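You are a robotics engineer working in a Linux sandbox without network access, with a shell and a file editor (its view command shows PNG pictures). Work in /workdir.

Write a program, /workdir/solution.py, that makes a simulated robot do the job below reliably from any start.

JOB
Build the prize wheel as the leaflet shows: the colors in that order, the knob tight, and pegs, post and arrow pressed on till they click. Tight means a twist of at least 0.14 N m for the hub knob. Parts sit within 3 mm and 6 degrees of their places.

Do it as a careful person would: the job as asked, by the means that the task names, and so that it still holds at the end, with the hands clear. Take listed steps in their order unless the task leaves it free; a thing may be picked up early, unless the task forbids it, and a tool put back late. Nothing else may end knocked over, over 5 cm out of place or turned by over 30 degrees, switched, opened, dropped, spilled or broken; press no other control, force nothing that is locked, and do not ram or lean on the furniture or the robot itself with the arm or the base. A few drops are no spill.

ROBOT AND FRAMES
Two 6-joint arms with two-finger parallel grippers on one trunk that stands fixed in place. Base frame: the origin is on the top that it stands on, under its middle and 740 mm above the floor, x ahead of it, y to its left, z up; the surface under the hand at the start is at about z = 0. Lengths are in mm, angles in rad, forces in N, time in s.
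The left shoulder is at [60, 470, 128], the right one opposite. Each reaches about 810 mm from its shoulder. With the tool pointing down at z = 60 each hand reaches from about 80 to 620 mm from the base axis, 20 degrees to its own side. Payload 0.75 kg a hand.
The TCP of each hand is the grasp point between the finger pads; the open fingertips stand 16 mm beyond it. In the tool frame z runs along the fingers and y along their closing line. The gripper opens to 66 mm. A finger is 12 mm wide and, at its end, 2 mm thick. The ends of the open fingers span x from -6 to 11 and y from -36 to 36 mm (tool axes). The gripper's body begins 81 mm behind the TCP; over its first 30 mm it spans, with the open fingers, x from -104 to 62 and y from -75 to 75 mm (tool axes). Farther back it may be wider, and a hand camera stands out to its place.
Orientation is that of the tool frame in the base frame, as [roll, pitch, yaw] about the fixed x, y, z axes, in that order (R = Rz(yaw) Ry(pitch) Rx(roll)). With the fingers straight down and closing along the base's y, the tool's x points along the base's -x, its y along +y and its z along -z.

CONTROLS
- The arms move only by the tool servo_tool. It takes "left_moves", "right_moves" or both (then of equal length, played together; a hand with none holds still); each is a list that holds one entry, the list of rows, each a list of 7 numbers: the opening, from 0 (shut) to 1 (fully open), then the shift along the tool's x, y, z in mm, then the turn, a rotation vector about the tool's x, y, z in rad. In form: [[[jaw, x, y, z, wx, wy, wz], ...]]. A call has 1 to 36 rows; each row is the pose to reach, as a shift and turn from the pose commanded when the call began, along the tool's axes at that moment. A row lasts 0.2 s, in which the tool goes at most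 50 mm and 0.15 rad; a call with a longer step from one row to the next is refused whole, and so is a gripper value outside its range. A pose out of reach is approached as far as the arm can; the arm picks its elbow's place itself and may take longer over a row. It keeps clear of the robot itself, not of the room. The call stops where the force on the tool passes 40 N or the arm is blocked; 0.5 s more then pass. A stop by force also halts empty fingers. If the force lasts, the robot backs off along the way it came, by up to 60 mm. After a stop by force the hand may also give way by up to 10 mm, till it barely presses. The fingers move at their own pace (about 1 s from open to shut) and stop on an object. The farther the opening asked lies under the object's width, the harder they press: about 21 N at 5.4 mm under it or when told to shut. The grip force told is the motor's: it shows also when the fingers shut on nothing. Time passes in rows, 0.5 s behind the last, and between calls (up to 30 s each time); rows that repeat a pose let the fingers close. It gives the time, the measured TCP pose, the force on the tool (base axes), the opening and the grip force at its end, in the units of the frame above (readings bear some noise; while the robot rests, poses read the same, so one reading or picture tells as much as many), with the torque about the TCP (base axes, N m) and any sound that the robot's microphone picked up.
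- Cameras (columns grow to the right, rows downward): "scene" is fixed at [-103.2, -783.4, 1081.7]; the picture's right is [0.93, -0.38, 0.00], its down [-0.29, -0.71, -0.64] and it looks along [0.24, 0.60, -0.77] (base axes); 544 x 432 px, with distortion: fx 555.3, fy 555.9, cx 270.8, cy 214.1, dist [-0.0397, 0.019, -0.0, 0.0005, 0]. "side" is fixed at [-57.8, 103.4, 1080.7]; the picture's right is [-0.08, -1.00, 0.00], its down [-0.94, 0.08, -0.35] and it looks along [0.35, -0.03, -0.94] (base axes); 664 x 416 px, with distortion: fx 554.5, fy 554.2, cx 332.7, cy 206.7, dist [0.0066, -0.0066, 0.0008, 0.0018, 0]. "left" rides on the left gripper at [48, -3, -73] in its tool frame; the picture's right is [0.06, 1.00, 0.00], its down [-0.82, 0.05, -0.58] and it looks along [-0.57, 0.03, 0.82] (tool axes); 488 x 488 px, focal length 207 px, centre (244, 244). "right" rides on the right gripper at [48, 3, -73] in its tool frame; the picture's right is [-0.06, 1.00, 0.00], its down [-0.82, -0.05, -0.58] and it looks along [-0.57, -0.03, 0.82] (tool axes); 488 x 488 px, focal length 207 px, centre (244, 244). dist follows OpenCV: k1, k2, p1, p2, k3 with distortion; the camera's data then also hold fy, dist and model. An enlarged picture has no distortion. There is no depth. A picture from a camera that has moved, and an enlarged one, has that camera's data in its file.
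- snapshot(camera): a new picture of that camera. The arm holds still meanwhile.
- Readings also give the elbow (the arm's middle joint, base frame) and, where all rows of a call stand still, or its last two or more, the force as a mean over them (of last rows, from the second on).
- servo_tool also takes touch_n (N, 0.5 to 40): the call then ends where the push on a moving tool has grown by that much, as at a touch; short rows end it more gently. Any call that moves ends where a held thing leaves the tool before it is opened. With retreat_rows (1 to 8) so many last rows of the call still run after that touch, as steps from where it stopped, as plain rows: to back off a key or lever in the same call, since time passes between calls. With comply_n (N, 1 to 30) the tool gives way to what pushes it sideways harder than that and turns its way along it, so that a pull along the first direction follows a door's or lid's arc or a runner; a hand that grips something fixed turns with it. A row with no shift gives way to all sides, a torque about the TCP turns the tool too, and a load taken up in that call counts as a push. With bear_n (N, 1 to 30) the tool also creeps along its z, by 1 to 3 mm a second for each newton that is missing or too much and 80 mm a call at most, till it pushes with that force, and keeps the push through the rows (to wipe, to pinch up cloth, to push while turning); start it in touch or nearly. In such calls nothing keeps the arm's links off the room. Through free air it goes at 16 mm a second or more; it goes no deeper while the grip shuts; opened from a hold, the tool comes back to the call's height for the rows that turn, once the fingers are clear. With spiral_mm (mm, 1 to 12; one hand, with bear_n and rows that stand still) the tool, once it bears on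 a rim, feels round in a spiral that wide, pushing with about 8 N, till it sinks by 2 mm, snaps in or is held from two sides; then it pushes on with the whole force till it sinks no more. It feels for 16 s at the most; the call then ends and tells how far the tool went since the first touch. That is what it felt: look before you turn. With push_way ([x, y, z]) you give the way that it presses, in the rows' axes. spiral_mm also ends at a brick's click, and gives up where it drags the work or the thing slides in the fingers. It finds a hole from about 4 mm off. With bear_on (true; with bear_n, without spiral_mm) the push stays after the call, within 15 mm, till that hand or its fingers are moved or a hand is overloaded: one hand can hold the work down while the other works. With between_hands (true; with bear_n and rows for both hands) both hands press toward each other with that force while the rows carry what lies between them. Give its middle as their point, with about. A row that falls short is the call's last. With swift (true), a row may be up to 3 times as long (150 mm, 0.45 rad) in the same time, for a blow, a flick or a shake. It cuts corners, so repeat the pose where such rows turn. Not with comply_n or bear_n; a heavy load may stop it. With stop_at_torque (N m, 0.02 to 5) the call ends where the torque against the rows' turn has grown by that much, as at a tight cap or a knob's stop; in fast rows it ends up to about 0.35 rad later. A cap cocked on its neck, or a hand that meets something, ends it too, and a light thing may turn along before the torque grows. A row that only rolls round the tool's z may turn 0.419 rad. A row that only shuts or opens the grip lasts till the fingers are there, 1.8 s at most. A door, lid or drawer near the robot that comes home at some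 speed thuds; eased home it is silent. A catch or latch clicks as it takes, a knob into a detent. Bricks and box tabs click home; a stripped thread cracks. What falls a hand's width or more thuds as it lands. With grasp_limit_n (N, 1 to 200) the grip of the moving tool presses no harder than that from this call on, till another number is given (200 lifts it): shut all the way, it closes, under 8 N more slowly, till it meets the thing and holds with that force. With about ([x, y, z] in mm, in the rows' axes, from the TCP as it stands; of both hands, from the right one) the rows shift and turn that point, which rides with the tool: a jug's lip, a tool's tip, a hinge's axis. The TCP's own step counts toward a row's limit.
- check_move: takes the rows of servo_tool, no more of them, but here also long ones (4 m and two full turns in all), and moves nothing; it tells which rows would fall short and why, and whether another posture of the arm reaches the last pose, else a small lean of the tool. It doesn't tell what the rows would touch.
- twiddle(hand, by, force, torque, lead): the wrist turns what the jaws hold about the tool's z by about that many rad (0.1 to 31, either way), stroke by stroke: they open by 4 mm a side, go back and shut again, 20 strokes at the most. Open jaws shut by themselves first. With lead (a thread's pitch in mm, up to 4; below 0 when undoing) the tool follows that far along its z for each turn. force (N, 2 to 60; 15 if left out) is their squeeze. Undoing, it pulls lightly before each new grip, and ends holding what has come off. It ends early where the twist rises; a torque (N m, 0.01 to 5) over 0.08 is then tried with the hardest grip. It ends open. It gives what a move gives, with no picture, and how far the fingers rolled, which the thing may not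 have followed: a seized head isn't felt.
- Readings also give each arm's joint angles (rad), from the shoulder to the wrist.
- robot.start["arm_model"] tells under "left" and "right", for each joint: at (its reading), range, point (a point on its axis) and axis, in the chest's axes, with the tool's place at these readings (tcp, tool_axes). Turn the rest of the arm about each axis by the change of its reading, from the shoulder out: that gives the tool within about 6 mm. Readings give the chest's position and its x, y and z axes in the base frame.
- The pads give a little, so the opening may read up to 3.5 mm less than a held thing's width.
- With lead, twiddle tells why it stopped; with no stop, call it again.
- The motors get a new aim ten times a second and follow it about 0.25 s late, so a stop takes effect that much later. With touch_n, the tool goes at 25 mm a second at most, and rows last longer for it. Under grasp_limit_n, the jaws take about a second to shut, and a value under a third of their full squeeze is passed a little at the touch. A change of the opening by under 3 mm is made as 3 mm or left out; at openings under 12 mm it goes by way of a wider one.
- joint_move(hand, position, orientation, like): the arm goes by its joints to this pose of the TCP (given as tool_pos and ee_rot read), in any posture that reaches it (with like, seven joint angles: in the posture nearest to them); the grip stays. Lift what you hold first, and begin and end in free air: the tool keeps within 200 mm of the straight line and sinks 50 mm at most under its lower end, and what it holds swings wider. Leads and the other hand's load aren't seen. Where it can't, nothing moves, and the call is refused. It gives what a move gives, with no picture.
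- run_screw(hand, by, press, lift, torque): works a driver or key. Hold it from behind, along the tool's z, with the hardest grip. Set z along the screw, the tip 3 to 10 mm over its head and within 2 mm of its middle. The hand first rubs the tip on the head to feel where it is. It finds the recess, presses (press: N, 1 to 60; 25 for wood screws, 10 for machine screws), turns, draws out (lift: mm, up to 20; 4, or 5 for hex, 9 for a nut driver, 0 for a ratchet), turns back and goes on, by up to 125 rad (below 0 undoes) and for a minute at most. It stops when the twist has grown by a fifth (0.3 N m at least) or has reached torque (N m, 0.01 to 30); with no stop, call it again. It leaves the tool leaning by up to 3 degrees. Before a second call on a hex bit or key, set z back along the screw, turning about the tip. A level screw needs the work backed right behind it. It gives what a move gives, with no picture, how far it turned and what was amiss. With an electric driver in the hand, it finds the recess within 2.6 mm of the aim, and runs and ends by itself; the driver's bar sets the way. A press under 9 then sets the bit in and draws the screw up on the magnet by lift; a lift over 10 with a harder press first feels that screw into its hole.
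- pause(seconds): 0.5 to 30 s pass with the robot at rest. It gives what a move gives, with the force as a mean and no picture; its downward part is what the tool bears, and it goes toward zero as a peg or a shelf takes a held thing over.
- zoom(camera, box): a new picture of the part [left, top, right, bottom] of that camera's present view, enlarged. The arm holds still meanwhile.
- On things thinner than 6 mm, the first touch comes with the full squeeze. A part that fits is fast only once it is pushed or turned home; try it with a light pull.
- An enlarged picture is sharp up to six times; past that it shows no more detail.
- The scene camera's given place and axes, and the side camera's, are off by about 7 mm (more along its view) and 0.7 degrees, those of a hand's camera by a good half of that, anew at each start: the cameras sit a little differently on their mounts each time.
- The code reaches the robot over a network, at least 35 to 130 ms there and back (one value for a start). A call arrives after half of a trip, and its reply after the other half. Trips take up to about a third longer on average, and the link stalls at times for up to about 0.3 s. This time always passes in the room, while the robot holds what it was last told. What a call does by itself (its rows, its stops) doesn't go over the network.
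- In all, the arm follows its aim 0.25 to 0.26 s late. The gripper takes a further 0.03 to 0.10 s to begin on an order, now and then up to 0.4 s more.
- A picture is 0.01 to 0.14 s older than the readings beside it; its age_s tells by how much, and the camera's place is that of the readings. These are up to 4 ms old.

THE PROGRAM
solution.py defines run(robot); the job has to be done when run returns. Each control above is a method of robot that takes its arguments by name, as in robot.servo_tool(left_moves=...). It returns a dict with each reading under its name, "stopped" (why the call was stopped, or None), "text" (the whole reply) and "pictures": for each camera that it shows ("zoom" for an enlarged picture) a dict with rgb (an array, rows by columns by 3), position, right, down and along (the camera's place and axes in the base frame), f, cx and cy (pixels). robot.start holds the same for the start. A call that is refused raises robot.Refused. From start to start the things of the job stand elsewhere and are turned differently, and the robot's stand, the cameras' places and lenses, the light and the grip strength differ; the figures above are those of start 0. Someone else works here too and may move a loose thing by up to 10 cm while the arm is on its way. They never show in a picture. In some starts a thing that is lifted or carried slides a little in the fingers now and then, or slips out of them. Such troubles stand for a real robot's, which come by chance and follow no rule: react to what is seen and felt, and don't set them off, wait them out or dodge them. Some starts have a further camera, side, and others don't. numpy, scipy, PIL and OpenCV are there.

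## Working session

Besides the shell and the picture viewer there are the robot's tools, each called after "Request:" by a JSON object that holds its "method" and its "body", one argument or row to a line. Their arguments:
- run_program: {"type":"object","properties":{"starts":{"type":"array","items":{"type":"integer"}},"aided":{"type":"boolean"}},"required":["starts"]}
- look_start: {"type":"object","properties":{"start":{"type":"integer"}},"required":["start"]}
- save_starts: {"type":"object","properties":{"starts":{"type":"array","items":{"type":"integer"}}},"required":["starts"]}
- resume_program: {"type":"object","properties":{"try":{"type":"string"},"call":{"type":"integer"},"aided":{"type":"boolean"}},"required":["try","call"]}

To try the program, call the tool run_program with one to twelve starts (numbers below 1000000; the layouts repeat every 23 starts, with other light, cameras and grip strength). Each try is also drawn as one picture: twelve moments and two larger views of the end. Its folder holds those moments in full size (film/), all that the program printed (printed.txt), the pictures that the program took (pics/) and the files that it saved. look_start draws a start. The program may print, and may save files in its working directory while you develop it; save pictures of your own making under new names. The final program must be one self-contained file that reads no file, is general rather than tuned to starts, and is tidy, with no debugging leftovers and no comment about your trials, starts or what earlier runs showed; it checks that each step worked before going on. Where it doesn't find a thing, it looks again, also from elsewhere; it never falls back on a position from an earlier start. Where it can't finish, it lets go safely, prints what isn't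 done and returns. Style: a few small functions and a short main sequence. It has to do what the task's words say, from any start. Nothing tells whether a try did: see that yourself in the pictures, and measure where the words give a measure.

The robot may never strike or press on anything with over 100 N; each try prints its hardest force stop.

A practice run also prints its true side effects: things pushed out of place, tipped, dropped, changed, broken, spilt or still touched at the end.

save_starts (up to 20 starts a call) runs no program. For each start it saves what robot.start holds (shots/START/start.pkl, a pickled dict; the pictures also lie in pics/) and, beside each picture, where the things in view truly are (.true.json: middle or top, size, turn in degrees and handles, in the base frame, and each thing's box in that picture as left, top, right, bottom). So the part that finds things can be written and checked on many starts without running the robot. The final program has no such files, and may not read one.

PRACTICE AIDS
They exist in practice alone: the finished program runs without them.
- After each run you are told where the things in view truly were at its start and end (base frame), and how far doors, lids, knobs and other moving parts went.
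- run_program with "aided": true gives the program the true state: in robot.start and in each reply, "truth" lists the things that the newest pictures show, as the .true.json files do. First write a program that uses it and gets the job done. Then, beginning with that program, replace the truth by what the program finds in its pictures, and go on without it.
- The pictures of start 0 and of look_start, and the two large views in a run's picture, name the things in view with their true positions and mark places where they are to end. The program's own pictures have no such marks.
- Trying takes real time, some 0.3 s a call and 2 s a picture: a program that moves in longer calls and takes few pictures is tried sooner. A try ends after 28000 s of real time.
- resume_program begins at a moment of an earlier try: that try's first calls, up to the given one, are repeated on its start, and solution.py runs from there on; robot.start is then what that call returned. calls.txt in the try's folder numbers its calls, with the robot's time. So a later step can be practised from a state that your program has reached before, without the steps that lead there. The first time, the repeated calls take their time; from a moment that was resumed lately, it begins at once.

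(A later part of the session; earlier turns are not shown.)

```bash
cd /workdir; cat src/f_find.py src/g_room.py
```

```text
# ---------------------------------------------------------------- finding things on the table

HUES = {"red": 357, "orange": 22, "yellow": 47, "green": 138, "blue": 218, "purple": 268}
PINK, BRASS = 338, 40
TABLE = np.array([[-70.0, -650], [720, 650]])
MAST = [Prism(circle(54), 0, 70), Prism(circle(36), 70, 150), Prism(circle(22), 150, 900)]
ARM_FOOT = [Prism(circle(104), 0, 30), Prism(circle(80), 30, 150), Prism(circle(50), 150, 300)]
WALL = [Prism(box(20, 1500, (790, 0)), 0, 900)]
FIXTURES = [(MAST + WALL, np.eye(4)), *((ARM_FOOT, flat(*shoulder(name)[:2])) for name in SIDE)]
# how a kind lies on the table, the height of its outline, the period of its turn, the step in which to try it
OUTLINES = {"base": (np.eye(4), PLATE_TOP, 2 * np.pi, 0.07), "disc": (np.eye(4), RIM_TOP, SIXTH, 0.07),
            "wedge": (np.eye(4), 14, 2 * np.pi, 0.15), "arrow": (np.eye(4), 9, 2 * np.pi, 0.15),
            "knob": (np.eye(4), 20, 1, 1), "bearing": (np.eye(4), 12, 1, 1),
            "peg": (LYING, 6.5, np.pi, 0.27), "post": (np.eye(4), 54.5, np.pi, 0.27)}


class Thing:
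    """A part. Once it is mounted on a parent, its place counts in that parent's frame."""

    def __init__(self, kind, where):
        self.kind, self.shape, self.place = kind, SHAPES[kind], where
        self.rest = OUTLINES[kind][0] if kind in OUTLINES else np.eye(4)
        self.parent = self.colour = self.hue = None

    def __str__(self):
        return f"{self.colour} {self.kind}" if self.colour else self.kind

    @property
    def pose(self):
        return self.parent.pose @ self.place if self.parent else self.place

    @pose.setter
    def pose(self, where):
        self.place = inv(self.parent.pose) @ where if self.parent else where

    @property
    def levelled(self):
        """Its pose, set truly on the table."""
        where = self.pose @ inv(self.rest)
        return flat(*where[:2, 3], yaw_of(where)) @ self.rest

    @property
    def solid(self):
        return self.shape, self.pose

    @property
    def middle(self):
        return apply(self.pose, extent(self.kind)[0])


def extent(kind):
    """The middle of a kind's shape, and its length from corner to corner."""
    points = np.concatenate([prism.points for prism in SHAPES[kind]])
    return (points.min(0) + points.max(0)) / 2, norm(points.max(0) - points.min(0))


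def hue_gap(hue, other):
    return abs(wrap(hue - other, 360))


def tint(views, thing):
    """The hue, saturation and brightness of a thing, as medians over the views."""
    prism = thing.shape[0]
    points = prism.points if thing.kind == "peg" else prism.points[len(prism.corners):]
    points = apply(thing.pose, np.concatenate([points.mean(0) + (points - points.mean(0)) * k for k in (0.6, 0.75)]))
    colours = np.concatenate([view.colours(points) for view in views] + [np.zeros((1, 3))])
    return cv2.cvtColor(np.median(colours, 0).astype(np.float32)[None, None] / 255, cv2.COLOR_RGB2HSV)[0, 0]


def looks_right(views, thing):
    hue, saturation, value = tint(views, thing)
    thing.hue = hue
    return {"wedge": saturation > (0.5 if hue_gap(hue, 35) < 25 else 0.2), "arrow": hue_gap(hue, PINK) < 16 and saturation > 0.35,
            "peg": hue_gap(hue, BRASS) < 14 and saturation > 0.62, "knob": value < 0.45 and saturation < 0.5,
            "base": value < 0.6 and saturation < 0.4}.get(thing.kind, saturation < 0.55)


def name_colours(wedges):
    misses = [[hue_gap(wedge.hue, hue) ** 2 for hue in HUES.values()] for wedge in wedges]
    for row, column in zip(*optimize.linear_sum_assignment(misses)):
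        wedges[row].colour = list(HUES)[column]


def near(views, point, most=4):
    """The closest views that show a point."""
    shown = [view for view in views if view.sees(point[None])[0] and norm(point - view.eye) < 2.2 * view.eye[2] + 60]
    return sorted(shown, key=lambda view: norm(point - view.eye) / view.focal)[:most]


def edge_map(views, solids, grid, cell):
    """The views' edges on a level grid, outside the known solids: strength and doubled direction, as a complex number."""
    total, cover = np.zeros(grid.shape[:2], np.complex64), np.zeros(grid.shape[:2], np.float32)
    for view in views:
        mask = view.free.copy()
        for shape, where in solids:
            for prism in shape:
                view.cover(mask, apply(where, prism.points), 2)
        pixels, distance = view.pixel(grid), norm(grid - view.eye)
        seen = cv2.erode(view.sample(mask, pixels, cv2.BORDER_CONSTANT), np.ones((3, 3))) * (distance < 2.2 * view.eye[2] + 60)
        level = cv2.GaussianBlur(view.sample(view.smooth, pixels), (0, 0), 0.7)
        tensor = ((cv2.Sobel(level, -1, 0, 1) + 1j * cv2.Sobel(level, -1, 1, 0)) ** 2).sum(2) / 64
        floor = (7 * np.minimum(cell * view.focal / distance, 1.5)) ** 2
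        weight = seen * (300 / distance) ** 3
        total += tensor / (abs(tensor) + floor) * weight
        cover += weight
    return total / (cover + 0.05)


def likely_places(views, kind, solids, area, count, cell):
    """The poses in an area where the outline of a kind matches the views' edges best."""
    rest, height, period, step = OUTLINES[kind]
    grid = np.stack([*np.meshgrid(*(np.arange(a, b, cell) for a, b in area.T), indexing="ij")], -1)
    grid = np.insert(grid, 2, height, -1).astype(np.float32)
    edges = edge_map(views, solids, grid, cell)
    parts = [cv2.GaussianBlur(np.ascontiguousarray(part), (0, 0), 0.8) for part in (edges.real, edges.imag)]
    points, ways = (np.concatenate(a) for a in zip(*(p.edges(apply(inv(rest), Z * 3000), cell / 2) for p in SHAPES[kind])))
    points, ways = apply(rest, points), ways @ rest[:3, :3].T
    keep = (abs(points[:, 2] - height) < 5) & (norm(ways[:, :2]) > 0.3)
    points, ways, half = points[keep, :2], ways[keep, :2], int(norm(points[:, :2]).max() / cell) + 2
    yaws, scores = np.arange(0, period, step), []
    for yaw in yaws:
        kernel = np.zeros((2 * half + 1,) * 2, np.complex64)
        across = turned(ways, yaw + np.pi / 2) @ [1, 1j]
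        np.add.at(kernel, tuple((turned(points, yaw) / cell + half).round().astype(int).T), (across / abs(across)) ** 2)
        scores.append(sum(cv2.filter2D(part, -1, np.ascontiguousarray(k), borderType=cv2.BORDER_CONSTANT)
                          for part, k in zip(parts, (kernel.real, kernel.imag))).astype(np.float16))
    best, which = np.max(scores, 0).astype(np.float32), np.argmax(scores, 0)
    peaks = np.argwhere((best == ndimage.maximum_filter(best, int(14 / cell) | 1)) & (best > 0.12 * len(points)))
    peaks = sorted(map(tuple, peaks), key=lambda peak: -best[peak])[:count]
    return [flat(*grid[peak][:2], yaws[which[peak]]) @ rest for peak in peaks]


def settle_on_table(views, kind, guess, solids, slack=(3, 3, 0.3, 0.002, 0.002, 0.15), reach=3):
    """The best fit of a kind near a guess; a peg or a base is also tried the other way round."""
    middle = apply(guess, (0, 0, 11 * (kind == "peg")))
    ways = [guess] + [pose(middle, Z * np.pi) @ pose(-middle) @ guess] * (kind in ("peg", "base"))
    solids = [solid for solid in solids if norm(solid[1][:2, 3] - middle[:2]) < 260]
    return max((fit_part(views, kind, way, slack, reach, solids) for way in ways), key=Fit.merit)


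def search(views, kind, solids, count=1, area=TABLE, least=0.6):
    """Up to count things of a kind that the views show apart from the known solids, the surest first."""
    found = []
    for guess in likely_places(views, kind, solids, area, 2 * count + 6, 3.0 if kind in ("base", "disc") else 1.5):
        thing = Thing(kind, guess)
        close = near(views, thing.middle)
        if close and looks_right(close, thing):
            result = settle_on_table(close, kind, guess, solids)
            thing.pose, thing.share = result.pose, result.share
            if result.share > least and result.count >= 12:
                found.append(thing)
    kept = []
    for thing in sorted(found, key=lambda thing: -thing.share):
        if all(norm(thing.middle - other.middle) > 12 for other in kept):
            kept.append(thing)
    return kept[:count]


def colour_wheels(view):
    """Rings of six patches of the wedges' colours in a picture, each as the patches' pixels by colour."""
    hue, saturation, value = cv2.split(cv2.cvtColor(view.rgb.astype(np.float32) / 255, cv2.COLOR_RGB2HSV))
    nearest = np.argmin([hue_gap(hue, h) for h in HUES.values()], 0)
    patches = []
    for k, colour in enumerate(HUES):
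        vivid = (saturation > (0.62 if colour in ("orange", "yellow") else 0.35)) & (value > 0.15) & (view.free > 0)
        mask = cv2.morphologyEx((vivid & (nearest == k)).astype(np.uint8), cv2.MORPH_OPEN, np.ones((3, 3)))
        _, _, stats, centres = cv2.connectedComponentsWithStats(mask)
        patches.append(centres[1:][stats[1:, 4] > 15] + 0.5)
    for seed in patches[3] if all(map(len, patches)) else ():
        spots = np.tile(seed, (6, 1))
        for _ in range(2):
            spots = np.array([found[norm(found - spots.mean(0)).argmin()] for found in patches])
        order = np.argsort(np.arctan2(*(spots - spots.mean(0)).T[::-1]))
        wheel = spots[order] - spots.mean(0)
        if norm(wheel + np.roll(wheel, 3, 0)).max() < 0.3 * norm(wheel).mean():
            yield {list(HUES)[k]: spots[k] for k in order}


def find_leaflet(views):
    """The leaflet, and the angle of each colour on its wheel "from above", counted from the side of the arrow."""
    centre = np.array([48.0, -90, 0])
    options = []
    for view in views:
        for wheel in colour_wheels(view):
            pixels = np.array(list(wheel.values()))
            spot = view.on_level(pixels.mean(0), apply(LEANING, centre)[2])
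            rays = view.on_level(pixels, 0) - view.eye
            for yaw in np.arange(-0.8, 0.81, 0.04):
                sheet = flat(0, 0, yaw) @ LEANING
                sheet[:3, 3] = spot - sheet[:3, :3] @ centre
                hits = view.eye + rays * ((spot - view.eye) @ sheet[:3, 2] / (rays @ sheet[:3, 2]))[:, None]
                spokes = (apply(inv(sheet), hits) - centre) @ [1j, -1, 0]
                options.append((abs(spokes - 20 * np.exp(1j * (wrap(-np.angle(spokes) + SIXTH / 2, SIXTH) + np.angle(spokes)))).mean(),
                                sheet, dict(zip(wheel, np.angle(spokes)))))
    for miss, sheet, angles in sorted(options, key=cheapest)[:12:3]:
        result = fit(near(views, apply(sheet, (100, 0, 0)), 8), SHAPES["leaflet"], sheet, (12, 12, 1, 0.003, 0.003, 0.1), 25)
        if miss < 2.5 and result.share > 0.6:
            return Thing("leaflet", result.pose), angles
    return None, None


# ---------------------------------------------------------------- keeping the arms clear

def surface(low, high, step=14):
    """Points on the faces of a box."""
    axes = [np.linspace(a, b, int((b - a) / step) + 2) for a, b in zip(low, high)]
    grid = np.stack(np.meshgrid(*axes), -1).reshape(-1, 3)
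    return grid[(np.isclose(grid, low) | np.isclose(grid, high)).any(1)]


def finger_skin():
    sections, points = np.array(FINGER)[::-1], []
    for z in 16 - np.linspace(0, 97 ** 0.7, 24) ** (1 / 0.7):
        x0, x1, y0, y1 = (np.interp(z, sections[:, 0], column) for column in sections.T[1:])
        points += [(x, y, z) for x in np.linspace(x0, x1, 9) for y in (y0, y1)]
    return np.array(points)


def leaflet_steps(width):
    return [Prism(box(10, width, (x, 0)), -3, 0) for x in range(5, 301, 10)]


SKIN = finger_skin()
BODY = np.concatenate([surface((-25, -76, -111), (25, 76, -81)), surface((-104, -40, -111), (0, 40, -81)),
                       surface((-135, -40, -165), (0, 40, -111)), surface((25, -22, -100), (68, 22, -60)),
                       surface((-32, -36, -230), (32, 36, -111))])
EASY = np.array([[-2.6, -1.5, 0.26, -2.0, 0.3, -2.9], [2.6, 1.17, 2.95, 2.0, 2.12, 2.9]])
SAFE_HEIGHT = 110.0


def finger_points(opening):
    half = SKIN + Y * opening / 2
    return np.r_[half, half * (1, -1, 1)]


def strain(arm, q):
    """A cost for joint angles near their limits or a stretched posture; infinite beyond."""
    low, high = np.clip(EASY, *arm.model.limits)
    spare = -1 if q is None else np.minimum(q - low, (high - q) * (1, 3, 1, 1, 1.5, 1))
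    return np.inf if np.min(spare) < 0 else 3 * np.clip(0.45 - spare, 0, None).sum() + 0.3 * abs(q[3]) + 0.1 * abs(q[5])


def within_reach(arm, tool):
    """The joint angles for a pose, drawn toward the shoulder and tilted as far as needed."""
    inward = (shoulder(arm.name) - apply(tool, -Z * HAND)) * (1, 1, 0)
    for pull in range(0, 160, 6):
        q = arm.model.joints(pose(inward / norm(inward) * pull) @ tool)
        if q is not None and q[2] > EASY[0, 2]:
            q[4] = min(q[4], EASY[1, 4], arm.model.limits[1, 4])
            return q
    return None


def column(arm, tool, step=12):
    """The joint angles on the way up from a pose, till the hand and its load are at a safe height."""
    lowest = apply(tool, np.r_[finger_points(OPEN), BODY, arm.load])[:, 2].min()
    height = max(SAFE_HEIGHT - lowest, 1)
    return [within_reach(arm, raised(tool, height * share)) for share in eased(int(height / step) + 2)]


class Room:
    """The heights of all that stands on the table, grown sideways by several margins."""

    CORNER, SIZE = np.array([-350, -850]), (1250, 1700)

    def __init__(self, solids):
        pieces = [apply(where, prism.points) for shape, where in solids for prism in shape if prism.hides]
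        self.heights = np.zeros(self.SIZE, np.int16)
        for points in sorted(pieces, key=lambda points: points[:, 2].max()):
            hull = cv2.convexHull((points[:, :2] - self.CORNER)[:, ::-1].round().astype(np.int32))
            cv2.fillConvexPoly(self.heights, hull, int(round(points[:, 2].max())))
        self.grown = {margin: cv2.dilate(self.heights, np.ones((2 * margin + 1,) * 2)) for margin in (0, 3, 7, 18)}

    def cells(self, points):
        return tuple(np.clip((points[:, :2] - self.CORNER).round().astype(int), 0, np.array(self.SIZE) - 1).T)

    def spare(self, points, margin):
        return (points[:, 2] - self.grown[margin][self.cells(points)]).min()

    def cost(self, arm, q, opening, passing=False):
        """What speaks against a posture; infinite where the arm would touch something."""
        if strain(arm, q) == np.inf and not (passing and q is not None):
            return np.inf
        tool = arm.model.tool(q)
        elbow = apply(pose(shoulder(arm.name), Z * q[0]) @ pose(turn=Y * q[1]), UPPER)
        body = np.r_[apply(tool, BODY), np.linspace(apply(tool, -Z * HAND), elbow, 12) - Z * 35]
        fingers = apply(tool, np.r_[finger_points(opening), arm.load] if passing else finger_points(opening))
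        if self.spare(fingers, 0) < 0.5 or self.spare(body, 7) < 4:
            return np.inf
        cost = 1.0 * (self.spare(body, 18) < 12)
        if passing:
            return cost + 2.0 * (self.spare(fingers, 18) < 12)
        return cost + strain(arm, q) + 2.0 * (self.spare(fingers, 3) < 0.5) + 0.5 * (self.spare(fingers, 7) < 0.5)

    def approach_cost(self, arm, tool, opening, rise):
        """The cost of a pose that is approached from above, in a straight line over the last so many mm."""
        cost = self.cost(arm, arm.model.joints(tool), opening)
        if cost < np.inf and strain(arm, arm.model.joints(raised(tool, SAFE_HEIGHT))) == np.inf:
            cost += 0.3 * strain(arm, arm.model.joints(raised(tool, rise)))
            if cost < np.inf:
                cost += 0.3 * max(self.cost(arm, q, opening) for q in column(arm, tool, step=30))
        return cost

    def route(self, arm, start, end):
        """The best path of joint angles between two postures at a safe height."""
        def drawn_in(q):
            tool = arm.model.tool(q)
            wrist = (apply(tool, -Z * HAND) - shoulder(arm.name)) * (1, 1, 0)
            return arm.model.joints(pose(wrist * (290 / norm(wrist) - 1) + Z * 30) @ tool)

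        first, last, middle = drawn_in(start), drawn_in(end), (start + end) / 2 - np.eye(6)[1] * 0.15
        best = np.inf, None
        for vias in ([], [middle], [first], [last], [first, last]):
            stops = [start, *(via for via in vias if via is not None), end]
            path = [q for a, b in zip(stops, stops[1:]) for q in joint_line(arm.name, a, b, 30)]
            cost = sum(self.cost(arm, q, arm.width, True) for q in path[1:-1]) + 0.5 * len(vias)
            best = min(best, (cost, path), key=cheapest)
            if cost < 1.5:
                break
        if best[0] == np.inf:
            raise Trouble(f"no free way for the {arm.name} arm")
        return best[1]

    def free_spots(self, radius):
        """Places on the table with so much free room around them."""
        room = cv2.distanceTransform((self.heights == 0).astype(np.uint8), cv2.DIST_L2, 3)
        spots = np.array([(x, y) for x in range(60, 480, 15) for y in range(-420, 421, 15)])
        spare = room[self.cells(spots)] - radius
        return spots[spare > 0], spare[spare > 0]
```

```bash
cd /workdir; cat src/h_plan.py src/i_bench.py
```

```text
# ---------------------------------------------------------------- choosing an arm and a grip

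TURNS = np.arange(24) * np.pi / 12
TILTS = (0, 0.25, -0.25, 0.5, -0.5, 0.75, -0.75)
TIPS = np.array([3.5, 0, 16])
# how far above its seat a part first meets what it goes on, and how far the fingers open beyond it to let go
ENTRY = {"bearing": 55, "disc": 43, "knob": 12, "wedge": 4.5, "peg": 10.3, "post": 14.7, "arrow": 8}
LEEWAY = 7.0
# the cost of setting a part down on its way
DETOUR = 3.5


class Grip:
    """The tool's pose on a part, from where the lowest fingertip goes. A grip that is not final only serves to move the part."""

    def __init__(self, spot, yaw, width, tilt, roll=0.0, cost=0.0, final=True):
        rise = 4.8 * abs(np.sin(tilt)) + (width + LEEWAY) / 2 * abs(np.sin(roll))
        self.tool = spot @ pose(Z * rise, Z * yaw) @ DOWN @ pose(turn=X * roll) @ pose(turn=Y * tilt) @ pose(-TIPS)
        self.width, self.cost, self.final = width, cost + 6 * abs(roll), final

    def opening(self, leeway=LEEWAY):
        return min(self.width + leeway, OPEN)


def upright_grips(spot, sides, tilts=TILTS, rolls=(0,), final=True):
    return [Grip(pose(spot), yaw, width, tilt, roll, 3 * abs(tilt), final and not roll)
            for yaw, width in sides for tilt in tilts for roll in rolls]


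def slanted_grips(spot, width, rolls):
    """Grips on a thing that lies on its side. Taken aslant from its top end, it can be stood up; best with the camera above."""
    return [Grip(spot, yaw, width, tilt * side, roll, 3 * abs(tilt - 0.7) + 0.5 * (side < 0) if tilt > 0.5 else abs(tilt),
                 tilt > 0.5 and abs(roll) < 0.25)
            for yaw, side in ((0, 1), (np.pi, -1)) for tilt in (0.7, 0.61, 0.52, 0.3, 0, -0.3, -0.6) for roll in rolls]


ROUND = {width: [(yaw, width) for yaw in TURNS] for width in (13, 30, 32, 33)}
ACROSS = [(np.pi / 2, 51), (-np.pi / 2, 51)]
GRIPS = {"bearing": upright_grips(Z * 2, ROUND[32]),
         "disc": upright_grips(Z * 12, ROUND[30]),
         "knob": [Grip(flat(0, 0, yaw, 3) @ pose(-X * TIPS[0]), yaw=0, width=33, tilt=0) for yaw in TURNS[1::2]] +
                 upright_grips(Z * 3, ROUND[33][::2], TILTS[1:], final=False),
         "wedge": upright_grips(Z * 6.5, ACROSS, np.arange(-3, 4) * 0.2) +
                  [grip for y in (-9, 0, 9) for grip in upright_grips((0, y, 1.5), ACROSS, TILTS, (-0.15, 0, 0.15), False)],
         "peg": slanted_grips(inv(LYING) @ pose((1.5, 0, 1.2)), 13, (0, 0.17, -0.17, 0.34, -0.34)),
         "post": upright_grips(Z * 28, [(k * np.pi / 2, (13.8, 19.3)[k % 2]) for k in range(4)]),
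         "arrow": upright_grips(Z * 2.5, [(0, 15.7), (np.pi, 15.7)], TILTS, (0, 0.2, -0.2))}


def hold_cost(room, arm, where, grip, leeway, rise):
    tool = where @ grip.tool
    return room.approach_cost(arm, tool, grip.opening(leeway), rise) if tool[2, 2] < -0.4 else np.inf


def options(room, holds, places, leeway, rise):
    """For each arm and grip that can hold a thing at one of the places: the least cost, and that place."""
    found, known = {}, {}
    for (arm, grip), where in itertools.product(holds, places):
        key = arm.name, grip.width, (np.round(where @ grip.tool, 2) + 0.0).tobytes()
        if key not in known:
            known[key] = hold_cost(room, arm, where, grip, leeway, rise)
        if known[key] < found.get((arm, grip), (np.inf,))[0]:
            found[arm, grip] = known[key], where
    return found


def stopover(room, thing, firsts, seconds):
    """The best way to set a thing down on the table with one of the first holds, for one of the second: cost, arm, grip, place."""
    spots, spare = room.free_spots(extent(thing.kind)[1] / 2 + 8)
    best = np.inf, None, None, None
    for arms in itertools.product(*(dict.fromkeys(arm for arm, _ in costs) for costs in (firsts, seconds))):
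        holds = [sorted(((cost, *key) for key, cost in costs.items() if key[0] is arm), key=cheapest)[:8]
                 for arm, costs in zip(arms, (firsts, seconds))]
        far = np.max([abs(norm(spots - shoulder(arm.name)[:2]) - 380) for arm in arms], 0)
        chosen = []
        for spot in spots[np.argsort(np.clip(far, 80, None) - 2 * np.clip(spare, 0, 25))]:
            if all(norm(spot - other) > 35 for other in chosen) and len(chosen) < (5 if best[0] < np.inf else 25):
                chosen.append(spot)
                for yaw in TURNS[::2]:
                    where = flat(*spot, yaw) @ thing.rest @ pose(-extent(thing.kind)[0] * (1, 1, 0))
                    down, up = (min(((cost + hold_cost(room, arm, where, grip, LEEWAY, 25), arm, grip) for cost, arm, grip in some),
                                    key=cheapest) for some in holds)
                    best = min(best, (down[0] + up[0], *down[1:], where), key=cheapest)
    return best


def plan(room, arms, thing, seats, shunned=()):
    """The arm and grip to take a thing with, where to bring it, and whether that is one of its seats."""
    holds = list(itertools.product(arms, GRIPS[thing.kind]))
    picks = options(room, holds, [thing.pose], LEEWAY, 25)
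    holds = [(arm, grip) for arm, grip in holds if grip.final and ((arm, grip) in picks or grip.cost < 1)]
    places = options(room, holds, seats, LEEWAY - 2, ENTRY[thing.kind] + 12)
    firsts, seconds = ({key: cost + key[1].cost + 3 * shunned.count(key) for key, (cost, _) in found.items()} for found in (picks, places))
    if not firsts or not seconds:
        raise Trouble(f"no hand can {'mount' if firsts else 'take'} the {thing}")
    cost, *best = min(((picks[key][0] + seconds[key], *key, places[key][1], True) for key in seconds if key in picks),
                      key=cheapest, default=(np.inf,))
    if cost > min(firsts.values()) + min(seconds.values()) + DETOUR:
        relay = stopover(room, thing, firsts, seconds)
        cost, *best = min((cost, *best), (relay[0] + DETOUR, *relay[1:], False), key=cheapest)
    if cost == np.inf:
        raise Trouble(f"no way to bring the {thing} to its seat")
    dbg('plan', thing, best[0].name, GRIPS[thing.kind].index(best[1]), round(cost, 1), '' if best[3] else ('RELAY', best[2][:2, 3]))  #D
    return best


# ---------------------------------------------------------------- the two arms and what they know of the table

class Bench:
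    def __init__(self, robot):
        self.arms = [Arm(robot, name) for name in SIDE]
        self.things, self.views, self.colours = [], [], None
        self.leaflet = leaflet_steps(700), flat(500, 0) @ LEANING

    def all(self, kind):
        return [thing for thing in self.things if thing.kind == kind]

    def solids(self, *without):
        without += tuple(arm.held for arm in self.arms)
        return FIXTURES + [thing.solid for thing in self.things if thing not in without]

    def room(self, *without):
        return Room(self.solids(*without) + [self.leaflet])

    def move(self, arm, tool):
        """Brings a hand up, and over to the safe height above a pose."""
        up, end = column(arm, arm.model.tool(arm.goal)), column(arm, tool)[-1]
        if up[-1] is None or end is None:
            raise Trouble(f"a place is out of the {arm.name} arm's reach")
        arm.play(up + self.room().route(arm, up[-1], end))

    def park(self, arm):
        rest = flat(290, 430 * SIDE[arm.name], 0, 240) @ DOWN
        if norm(gap(arm.tool, rest)[:3]) > 40:
            self.move(arm, rest)

    def travel(self, arm, tool):
        for other in self.arms:
            if other is not arm:
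                self.park(other)
        self.move(arm, tool)

    def view(self, arm, target, distance=330, yaw=0.0, tilt=0.0, roll=0.0):
        """A picture of a point from above, or from as near to that as the arm can get; None where it can't."""
        target, room, best = np.array(target, float), self.room(), (np.inf, None)
        heading = np.arctan2(*(target - shoulder(arm.name))[1::-1])
        for extra, lean in itertools.product((0, 30, 60), np.arange(-0.8, 0.7, 0.2)):
            tool = pose(turn=Z * (heading + yaw)) @ DOWN @ pose(turn=Y * (tilt + lean)) @ pose(turn=X * roll)
            tool[:3, 3] = target - tool[:3, :3] @ (CAMERA[arm.name][:3, 3] + (distance + extra) * np.array([-0.13, 0, 0.99]))
            if apply(tool, np.r_[BODY, [TIPS]])[:, 2].min() > SAFE_HEIGHT:
                cost = room.cost(arm, arm.model.joints(tool), OPEN) + 2.5 * abs(lean) + extra / 40
                best = min(best, (cost, tool), key=cheapest)
        if best[1] is not None:
            arm.jaw = OPEN
            self.travel(arm, best[1])
            return arm.look()


# ---------------------------------------------------------------- getting to know the table

SURVEY = [(330, 420), (540, 400), (520, 130), (310, 150), (340, 20), (90, 60), (110, 280)]
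SECOND_SURVEY = [(230, 520), (430, 520), (600, 270), (420, 270), (480, 20), (200, 20), (210, 240), (20, 200), (30, 330)]
ANGLES = [(0, 0, 0.35), (1.2, 0, 0), (2.3, 0.3, -0.3), (0.3, -0.4, -0.35), (-1.2, 0, 0), (-2.3, 0.3, 0.3)]
PARTS = {"base": 1, "disc": 1, "wedge": 6, "arrow": 1, "knob": 1, "bearing": 1, "peg": 6, "post": 1}
ROUGH = (10, 10, 10, 0.05, 0.05, 0.05)


def survey(bench, spots, distance=330, yaw=0.0):
    views = [bench.view(arm, (x, y * SIDE[arm.name], 0), distance, yaw * SIDE[arm.name]) for arm in bench.arms for x, y in spots]
    return [view for view in views if view]


def rough_fit(view):
    """The base as one view shows it, fitted from many guesses since the camera's pose is only roughly known."""
    guesses = [guess for guess in likely_places([view], "base", [], TABLE, 3, 5.0) if looks_right([view], Thing("base", guess))]
    best = max((settle_on_table([view], "base", guess, [], ROUGH, 20) for guess in guesses), key=Fit.merit, default=None)
    for _ in range(3 if best and best.count > 40 else 0):
        shifts = [np.r_[(best.pose[:3, 3] - view.eye) * 0.06, 0, 0, 0], *np.eye(6)[3:] * 0.07]
        guesses = [nudge(best.pose, shift * sign) for shift in shifts for sign in (1, -1)] + [best.pose @ flat(0, 0, np.pi)]
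        best = max([best] + [fit([view], SHAPES["base"], guess, ROUGH, 12) for guess in guesses], key=Fit.merit)
    return best


def rough_base(views):
    """The views that agree on the base before the arms are calibrated, each with its fit."""
    for view in views:
        view.base = view.base or rough_fit(view)
    found = [(view, view.base) for view in views if view.base and view.base.count > 60 and view.base.share > 0.72]

    def agreeing(result):
        return [(view, other) for view, other in found if (abs(gap(result.pose, other.pose)) < (60, 60, 50, 0.2, 0.2, 0.3)).all()]
    return max((agreeing(result) for _, result in found), key=lambda group: sum(result.count for _, result in group), default=[])


def refine(bench, sightings, things):
    """Adjusts the arms' models, the views and the things' places to sightings; returns the share of them that agree."""
    models = {arm.name: arm.model for arm in bench.arms}
    places = adjust(models, sightings, [thing.pose for thing in things])
    for thing, where in zip(things, places):
        thing.pose = where
    for view in bench.views:
        view.place(models[view.arm])
    dbg('refine', ' '.join('%s%d:%.0f' % (s.arm[0], s.key, norm(s.miss(models[s.arm], places[s.key]))) for s in sightings))  #D
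    return np.mean([norm(s.miss(models[s.arm], places[s.key])) < 6 for s in sightings])


def calibrate(bench):
    """Learns where the hands and their cameras truly are, from many views of the large parts; tells if that worked."""
    found = rough_base(bench.views)
    if not found:
        return False
    base = Thing("base", max(found, key=lambda pair: pair[1].count)[1].pose)
    bench.views += filter(None, [bench.view(arm, base.pose[:3, 3] * (1, 1, 0), 240, *angles) for arm in bench.arms for angles in ANGLES])
    found = rough_base(bench.views)
    if min(sum(view.arm == name for view, _ in found) for name in SIDE) < 3:
        return False
    refine(bench, [Sighting(view, 0, result) for view, result in found], [base])
    things = [base]
    for slack, reach, more in ((6, 9, ()), (3, 5, ("disc", "wedge")), (1.5, 2, ())):
        for kind in more:
            things += search(bench.views, kind, FIXTURES + [thing.solid for thing in things], PARTS[kind], least=0.5)
        sightings = []
        for view, (key, thing) in itertools.product(bench.views, enumerate(things)):
            if norm(thing.middle - view.eye) < 480:
                result = fit_part([view], thing.kind, thing.pose, slack * np.array([1, 1, 1, 0.0033, 0.0033, 0.005]), reach)
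                if result.count > (15 if thing.kind == "wedge" else 60) and result.share > 0.65:
                    sightings.append(Sighting(view, key, result))
        agreed = refine(bench, sightings, things) if sightings else 0
    bench.things = [base]
    return agreed > 0.75


def touch_off(bench, arm):
    """Learns the length of a hand's fingers by a light touch on the table."""
    room = bench.room()
    spots, _ = room.free_spots(40)
    for spot in spots[np.argsort(norm(spots - (330, 130 * SIDE[arm.name])))]:
        tool = flat(*spot, np.arctan2(*(spot - shoulder(arm.name)[:2])[::-1]), 8) @ DOWN @ pose(-TIPS)
        if room.approach_cost(arm, tool, 20, 20) < 3:
            arm.jaw = 20
            bench.travel(arm, tool)
            come_down(arm, tool)
            for depth in (6, 5, 4):
                arm.dip(depth)
                if apply(arm.model.tool(arm.goal), TIPS)[2] < apply(arm.tool, TIPS)[2] - 4:
                    break
            arm.model.longer += np.clip(apply(arm.tool, finger_points(arm.width))[:, 2].min(), -5, 6)
            dbg('touch', arm.name, spot, arm.model.longer, depth, arm.reply[arm.name + '_force'])  #D
            arm.dip(-10)
            return


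def find_parts(bench):
    """Adds the parts that the views show and that are not known yet; returns what is still missing."""
    if not bench.colours:
        leaflet, bench.colours = find_leaflet(bench.views)
        if leaflet:
            bench.leaflet = leaflet_steps(424), leaflet.pose
    board = SHAPES["leaflet"], bench.leaflet[1]
    for kind, count in PARTS.items():
        if len(bench.all(kind)) < count:
            bench.things += search(bench.views, kind, bench.solids() + [board], count - len(bench.all(kind)))
    name_colours(bench.all("wedge"))
    return [kind for kind, count in PARTS.items() if len(bench.all(kind)) < count] + ["leaflet"] * (not bench.colours)


def get_to_know(bench):
    for yaw in (0, 0.6, -0.6):
        bench.things, bench.views = [], survey(bench, SURVEY, 330, yaw)
        if calibrate(bench):
            break
    else:
        raise Trouble("the base was not found")
    missing = find_parts(bench)
    for yaw in (0.8, -0.8):
        if missing:
            dbg('missing', missing)  #D
            bench.views += survey(bench, SECOND_SURVEY, 260, yaw)
            missing = find_parts(bench)
    for arm in bench.arms[::-1]:
        touch_off(bench, arm)
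    dbg(' '.join('%s(%d,%d)%.2f' % (t, *t.middle[:2], getattr(t, 'share', 0)) for t in bench.things), missing)  #D
    return missing
```

```bash
cd /workdir; cat src/j_hands.py src/k_steps.py src/l_main.py
```

```text
# ---------------------------------------------------------------- looking closely

def hiders(bench, arm, thing, *without):
    """The solids that may hide a thing from a hand's camera."""
    others = [solid for solid in bench.solids(thing, *without)[len(FIXTURES):] if norm(solid[1][:2, 3] - thing.middle[:2]) < 220]
    return others + [(arm.held.shape, arm.tool @ arm.carried)] if arm.held else others


def examine(bench, arm, thing):
    """Corrects the place of a loose thing by a close picture; tells whether it is still there."""
    view = arm.look(thing.middle, extent(thing.kind)[1] + 20)
    slack = (4, 4, 0.4, 0.003, 0.003, 0.001 if thing.kind == "bearing" else 0.2)
    result = settle_on_table([view], thing.kind, thing.levelled, hiders(bench, arm, thing), slack, 5)
    dbg('examine', thing, result.count, round(result.share, 2), gap(thing.pose, result.pose))  #D
    there = result.share > 0.45 and result.count > 20
    if there:
        thing.pose = result.pose
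    return there


def find_again(bench, arm, thing):
    """Looks for a thing that is not where it was, first nearby and then all over the table."""
    last, views = thing.middle * (1, 1, 0), []
    area = np.clip([last[:2] - 240, last[:2] + 240], *TABLE)
    looks = [(arm, last, 300, yaw) for yaw in (0, 1.4, -1.4)]
    looks += [(other, (x, y * SIDE[other.name], 0), 300) for other in bench.arms for x, y in SURVEY + SECOND_SURVEY]
    for count, look in enumerate(looks):
        views += filter(None, [bench.view(*look)])
        solids = bench.solids(thing) + [(SHAPES["leaflet"], bench.leaflet[1])]
        for found in search(views[-3:], thing.kind, solids, 1, area if count < 3 else TABLE):
            if thing.kind != "wedge" or hue_gap(found.hue, thing.hue) < 25:
                dbg('found again', thing, last, found.middle, found.share)  #D
                thing.pose = found.pose
                return
    raise Trouble(f"the {thing} is lost")


def check_hold(arm):
    """Measures how the held thing sits between the fingers."""
    thing, tool = arm.held, arm.tool
    guess = tool @ arm.carried
    view = arm.look(apply(guess, extent(thing.kind)[0]), extent(thing.kind)[1] + 14)
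    result = fit_part([view], thing.kind, guess, (2.5, 0.6, 2.5, 0.025, 0.12, 0.04), 4, pivot=view.camera @ inv(arm.model.mount) @ pose(TIPS))
    carried = arm.model.mount @ inv(view.camera) @ result.pose
    dbg('hold', thing, result.count, round(result.share, 2), gap(arm.carried, carried), arm.width)  #D
    if result.share < 0.35:
        raise Trouble(f"the {thing} sits badly in the hand")
    arm.carried = carried


def locate(bench, arm, thing, point, size, slack):
    """Corrects the place of the base or the mounted disc by a picture around a point; tells whether it was seen there."""
    base, view = bench.all("base")[0], arm.look(point, size)
    base.pose = base.levelled
    if thing.parent:
        thing.place = flat(*AXLE, yaw_of(thing.place), 30)
    riders = [rider for rider in bench.things if rider.parent is thing]
    result = fit_part([view], thing.kind, thing.pose, (slack, slack, 0.7, 0.005, 0.005, 0.01 * slack), 2 + 1.5 * slack,
                      hiders(bench, arm, thing, *riders), riders=[(rider.shape, rider.place) for rider in riders])
    dbg('locate', thing, result.count, round(result.share, 2), gap(thing.pose, result.pose), apply(result.pose @ inv(thing.pose), point) - point)  #D
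    there = result.share > 0.5 and result.count > 20
    if there:
        base.pose = pose(gap(thing.pose, result.pose)[:3]) @ base.pose
        thing.pose = result.pose
    return there


# ---------------------------------------------------------------- taking and placing

def come_down(arm, tool):
    arm.play(column(arm, tool, 10)[::-1] + [arm.model.joints(tool)])


def moved(before, after):
    step = gap(before, after)
    return norm(step[:3]) > 5 or norm(step[3:]) > 0.2


def take(bench, thing, seats, shunned):
    """Picks a thing up; returns the arm, where the thing is to go, and whether that is one of its seats."""
    for _ in range(6):
        planned = thing.pose
        arm, grip, target, final = plan(bench.room(thing), bench.arms, thing, seats, shunned)
        arm.jaw = OPEN
        bench.travel(arm, planned @ grip.tool)
        there = examine(bench, arm, thing)
        if there and not moved(planned, thing.pose):
            arm.grip(grip.opening())
            tool = thing.pose @ grip.tool
            top = max(apply(thing.pose, prism.points)[:, 2].max() for prism in thing.shape)
            come_down(arm, raised(tool, top + 10 - apply(tool, TIPS)[2]))
            there = examine(bench, arm, thing)
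            if there and not moved(planned, thing.pose):
                break
        if not there:
            find_again(bench, arm, thing)
    else:
        raise Trouble(f"the {thing} does not keep its place")
    shunned.append((arm, grip))
    arm.hover(thing.pose @ grip.tool, TIPS, 0.8)
    arm.sink(thing.pose @ grip.tool, TIPS)
    arm.grip(0)
    dbg('grip', arm.width, arm.reply[arm.name + '_grip_force'])  #D
    if abs(arm.width - grip.width + 1) > 4:
        arm.grip(grip.opening(12))
        raise Trouble(f"the fingers missed the {thing}")
    carried = inv(arm.tool) @ thing.pose
    arm.held, arm.carried = thing, pose(-Y * (carried @ grip.tool)[1, 3]) @ carried
    arm.play(column(arm, arm.model.tool(arm.goal), 8))
    check_hold(arm)
    shunned.pop()
    return arm, target, final


def let_go(arm, leeway):
    """Opens the fingers and lifts the hand."""
    thing, arm.held = arm.held, None
    arm.grip(arm.width + 2 + leeway)
    thing.pose = arm.tool @ arm.carried
    arm.play(column(arm, arm.model.tool(arm.goal), 8))


def set_down(bench, arm, where):
    thing = arm.held
    bench.travel(arm, where @ inv(arm.carried))
    check_hold(arm)
    tool = where @ inv(arm.carried)
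    come_down(arm, raised(tool, 8))
    arm.glide(raised(tool, -1.5), 2.5)
    let_go(arm, 10)
    thing.pose = where


def put_aside(bench, arm):
    """Sets the held thing down on a free spot."""
    grip = Grip(np.eye(4), 0, arm.width + 1, 0)
    grip.tool = inv(arm.carried)
    where = stopover(bench.room(), arm.held, {(arm, grip): 0}, {(arm, grip): 0})[3]
    if where is None:
        raise Trouble(f"there is no room for the {arm.held}")
    set_down(bench, arm, where)


def recover(bench):
    """Lifts the hands after a trouble, and puts aside what they still hold."""
    for arm in bench.arms:
        if arm.held and arm.width < min(grip.width for grip in GRIPS[arm.held.kind]) - 5:
            arm.held.pose, arm.held = flat(*(arm.tool @ arm.carried)[:2, 3]) @ arm.held.rest, None
        if not arm.held:
            arm.grip(max(arm.jaw, arm.width + 6))
        arm.play(column(arm, arm.model.tool(arm.goal), 8))
        if arm.held:
            put_aside(bench, arm)


# ---------------------------------------------------------------- putting a part on its seat

SNAP_FITS = "peg", "post", "arrow"
# how far to shift a part sideways, in turn, when it does not go in
MISSES = [(0, 0), (0, 0), *ring(1.2, 4), (0, 0), *ring(2.0, 6, 0.5), *ring(3.2, 8)]


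def height_over(arm, seat):
    return apply(inv(seat), (arm.tool @ arm.carried)[:3, 3])[2]


def press_home(arm, seat):
    """Pushes the held thing down from a hover, harder step by step; tells whether it clicked home."""
    entry, arm.clicked = ENTRY[arm.held.kind], False
    arm.dip(height_over(arm, seat) - entry + 4)
    for push in range(3, 31, 3):
        arm.bear(push)
        dbg('  push', push, apply(inv(seat), (arm.tool @ arm.carried)[:3, 3]), arm.reply[arm.name + '_force'])  #D
        if arm.clicked or (push >= 9 and height_over(arm, seat) > entry - 4):
            break
    arm.bear(0)
    return arm.clicked


def slide_home(arm, seat):
    """Lowers the held thing from a hover; tells whether it went down to where it rests."""
    kind = arm.held.kind
    entry, rest = ENTRY[kind], THREAD if kind == "knob" else 0
    for depth in (5, 4, 3):
        arm.dip(depth)
        dbg('  dip', apply(inv(seat), (arm.tool @ arm.carried)[:3, 3]), arm.reply[arm.name + '_force'])  #D
        if height_over(arm, seat) < entry - 2.5:
            break
    else:
        return False
    if entry - rest > 10:
        arm.glide(raised(seat, -2) @ inv(arm.carried), 3)
    if height_over(arm, seat) > rest + 0.5:
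        arm.dip(3)
    dbg('  down', apply(inv(seat), (arm.tool @ arm.carried)[:3, 3]), arm.reply[arm.name + '_force'])  #D
    return height_over(arm, seat) < rest + 2.5


def insert(bench, arm, parent, seat):
    """Brings the held thing over its seat and tries, looking anew each time, till it is home."""
    thing, entry = arm.held, ENTRY[arm.held.kind]

    def tool(height):
        return raised(parent.pose @ seat, height) @ inv(arm.carried)

    bench.travel(arm, tool(entry))
    locate(bench, arm, parent, parent.middle, 330, 3)
    come_down(arm, tool(entry + 12))
    for miss in MISSES:
        check_hold(arm)
        locate(bench, arm, parent, apply(parent.pose @ seat, Z * entry), 110, 1)
        arm.hover(pose((*miss, 0)) @ tool(entry), arm.carried[:3, 3], 0.45)
        if (press_home if thing.kind in SNAP_FITS else slide_home)(arm, parent.pose @ seat):
            return
        dbg('RETRY', thing)  #D
        arm.glide(raised(arm.tool, entry + 12 - height_over(arm, parent.pose @ seat)), 3)
    raise Trouble(f"the {thing} does not go in")


# ---------------------------------------------------------------- screwing the knob on

THREAD, PITCH, STROKE = 7.4, 1.25, 2.8
# the wrist's torque when the knob is tight, with a margin for the joint's friction
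TIGHT = 0.31


def regrip(arm, hub, knob):
    """Opens the fingers, turns the wrist back and shuts them deep on the knob."""
    arm.follow([arm.command()] * 2)
    arm.grip(46)
    arm.roll(-STROKE)
    tool = raised(hub, max(knob.thread, 0) + 16) @ DOWN
    arm.hover(raised(tool, -3.5) @ pose(turn=Z * turn_of(inv(tool) @ arm.tool)[2]), np.zeros(3), 0.8)
    arm.grip(0)


def stroke(arm, knob):
    """Turns the knob, pushing it down, till the wrist's end or till the fingers slip; tells whether it got tight."""
    slips = 0
    while arm.goal[5] < STROKE - 0.05 and slips < 3:
        step = min(1.4 if knob.thread > 1.2 else 0.15, STROKE - arm.goal[5])
        arm.roll(arm.goal[5] + step, 0.3, push=7)
        knob.thread -= PITCH * step / (2 * np.pi)
        twist = -forward(arm.name, arm.q)[:3, 2] @ arm.reply[arm.name + "_moment"]
        dbg('  roll', knob.thread, twist, arm.width, arm.tool[:3, 3]) if twist > 0.12 or arm.goal[5] > STROKE - 0.05 else 0  #D
        if arm.width < 28:
            raise Trouble("the knob slipped out of the fingers")
        if twist > TIGHT:
            return True
        slips += twist > 0.17
    return False


def screw(arm, hub, knob):
    """Runs the held knob down its thread, stroke by stroke, till it is tight."""
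    for _ in range(14):
        if stroke(arm, knob):
            return
        regrip(arm, hub, knob)
    raise Trouble("the knob does not get tight")


# ---------------------------------------------------------------- the job

ORDER = "bearing", "disc", "knob", "wedge", "peg", "post", "arrow"


def pocket(bench, wedge):
    """A wedge's place on the disc: its colour keeps the angle that the leaflet gives it."""
    mounted = next((other for other in bench.all("wedge") if other.parent), None)
    turn = yaw_of(mounted.place) - bench.colours[mounted.colour] if mounted else -SIXTH * round(yaw_of(bench.all("disc")[0].place) / SIXTH)
    angle = bench.colours[wedge.colour] + turn
    return flat(0, 0, angle - wrap(angle - SIXTH / 2, SIXTH)) @ pose((WEDGE_RADIUS, 0, POCKET_FLOOR))


def seats_of(bench, thing):
    """What a part goes on, and the poses there in which it may be let go."""
    base, disc = bench.all("base")[0], bench.all("disc")[0]
    if thing.kind == "wedge":
        return disc, [pocket(bench, thing) @ pose((26.3, 0, 0.3), Y * 0.1) @ pose(-X * 25.5)]
    if thing.kind == "peg":
        free = [stud for stud in STUDS if all(norm(peg.place[:2, 3] - stud) > 5 for peg in bench.all("peg") if peg.parent)]
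        return disc, [flat(*stud, yaw, RIM_TOP) for stud in free for yaw in TURNS[::1 + (len(free) > 2)]]
    if thing.kind == "knob":
        return disc, [flat(0, 0, yaw, 31) for yaw in TURNS]
    spot, yaws, height = {"bearing": (AXLE, TURNS, PLATE_TOP), "disc": (AXLE, TURNS[::4], 30),
                          "post": (SOCKET, (0, np.pi), PLATE_TOP), "arrow": (SOCKET, (np.pi,), 72.5)}[thing.kind]
    return base, [flat(*spot, yaw, height) for yaw in yaws]


def try_to_mount(bench, thing, shunned):
    parent, seats = seats_of(bench, thing)
    arm, target, final = take(bench, thing, [parent.pose @ seat for seat in seats], shunned)
    if not final:
        return set_down(bench, arm, target)
    seat = inv(parent.pose) @ target
    insert(bench, arm, parent, seat)
    if thing.kind == "knob":
        thing.thread = THREAD
        screw(arm, parent.pose @ seat, thing)
        arm.relax()
    let_go(arm, 4 if thing.kind == "wedge" else 8)
    thing.parent, thing.place = parent, pocket(bench, thing) if thing.kind == "wedge" else seat
    arm.look(thing.middle, extent(thing.kind)[1] + 60)
    checkpoint(bench, str(thing))  #D


def mount(bench, thing):
    """Puts a part in its place, trying anew after any trouble."""
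    shunned = []
    for _ in range(8):
        try:
            try_to_mount(bench, thing, shunned)
        except Trouble as trouble:
            print("trying again:", trouble)
            dbg('TROUBLE', trouble)  #D
            checkpoint(bench, 'trouble')  #D
            recover(bench)
        if thing.parent:
            return
    raise Trouble(f"the {thing} could not be mounted")


def build(bench):
    for kind in ORDER:
        if len(bench.all(kind)) < PARTS[kind]:
            raise Trouble(f"a {kind} was not found")
        for thing in bench.all(kind):
            if not thing.parent:
                mount(bench, thing)


def run(robot):
    robot = Tap(robot)  #D
    bench = Bench(robot)
    try:
        get_to_know(bench)
        checkpoint(bench, 'known')  #D
        build(bench)
    except Trouble as trouble:
        print("not finished:", trouble)
    for arm in bench.arms:
        bench.park(arm)
```

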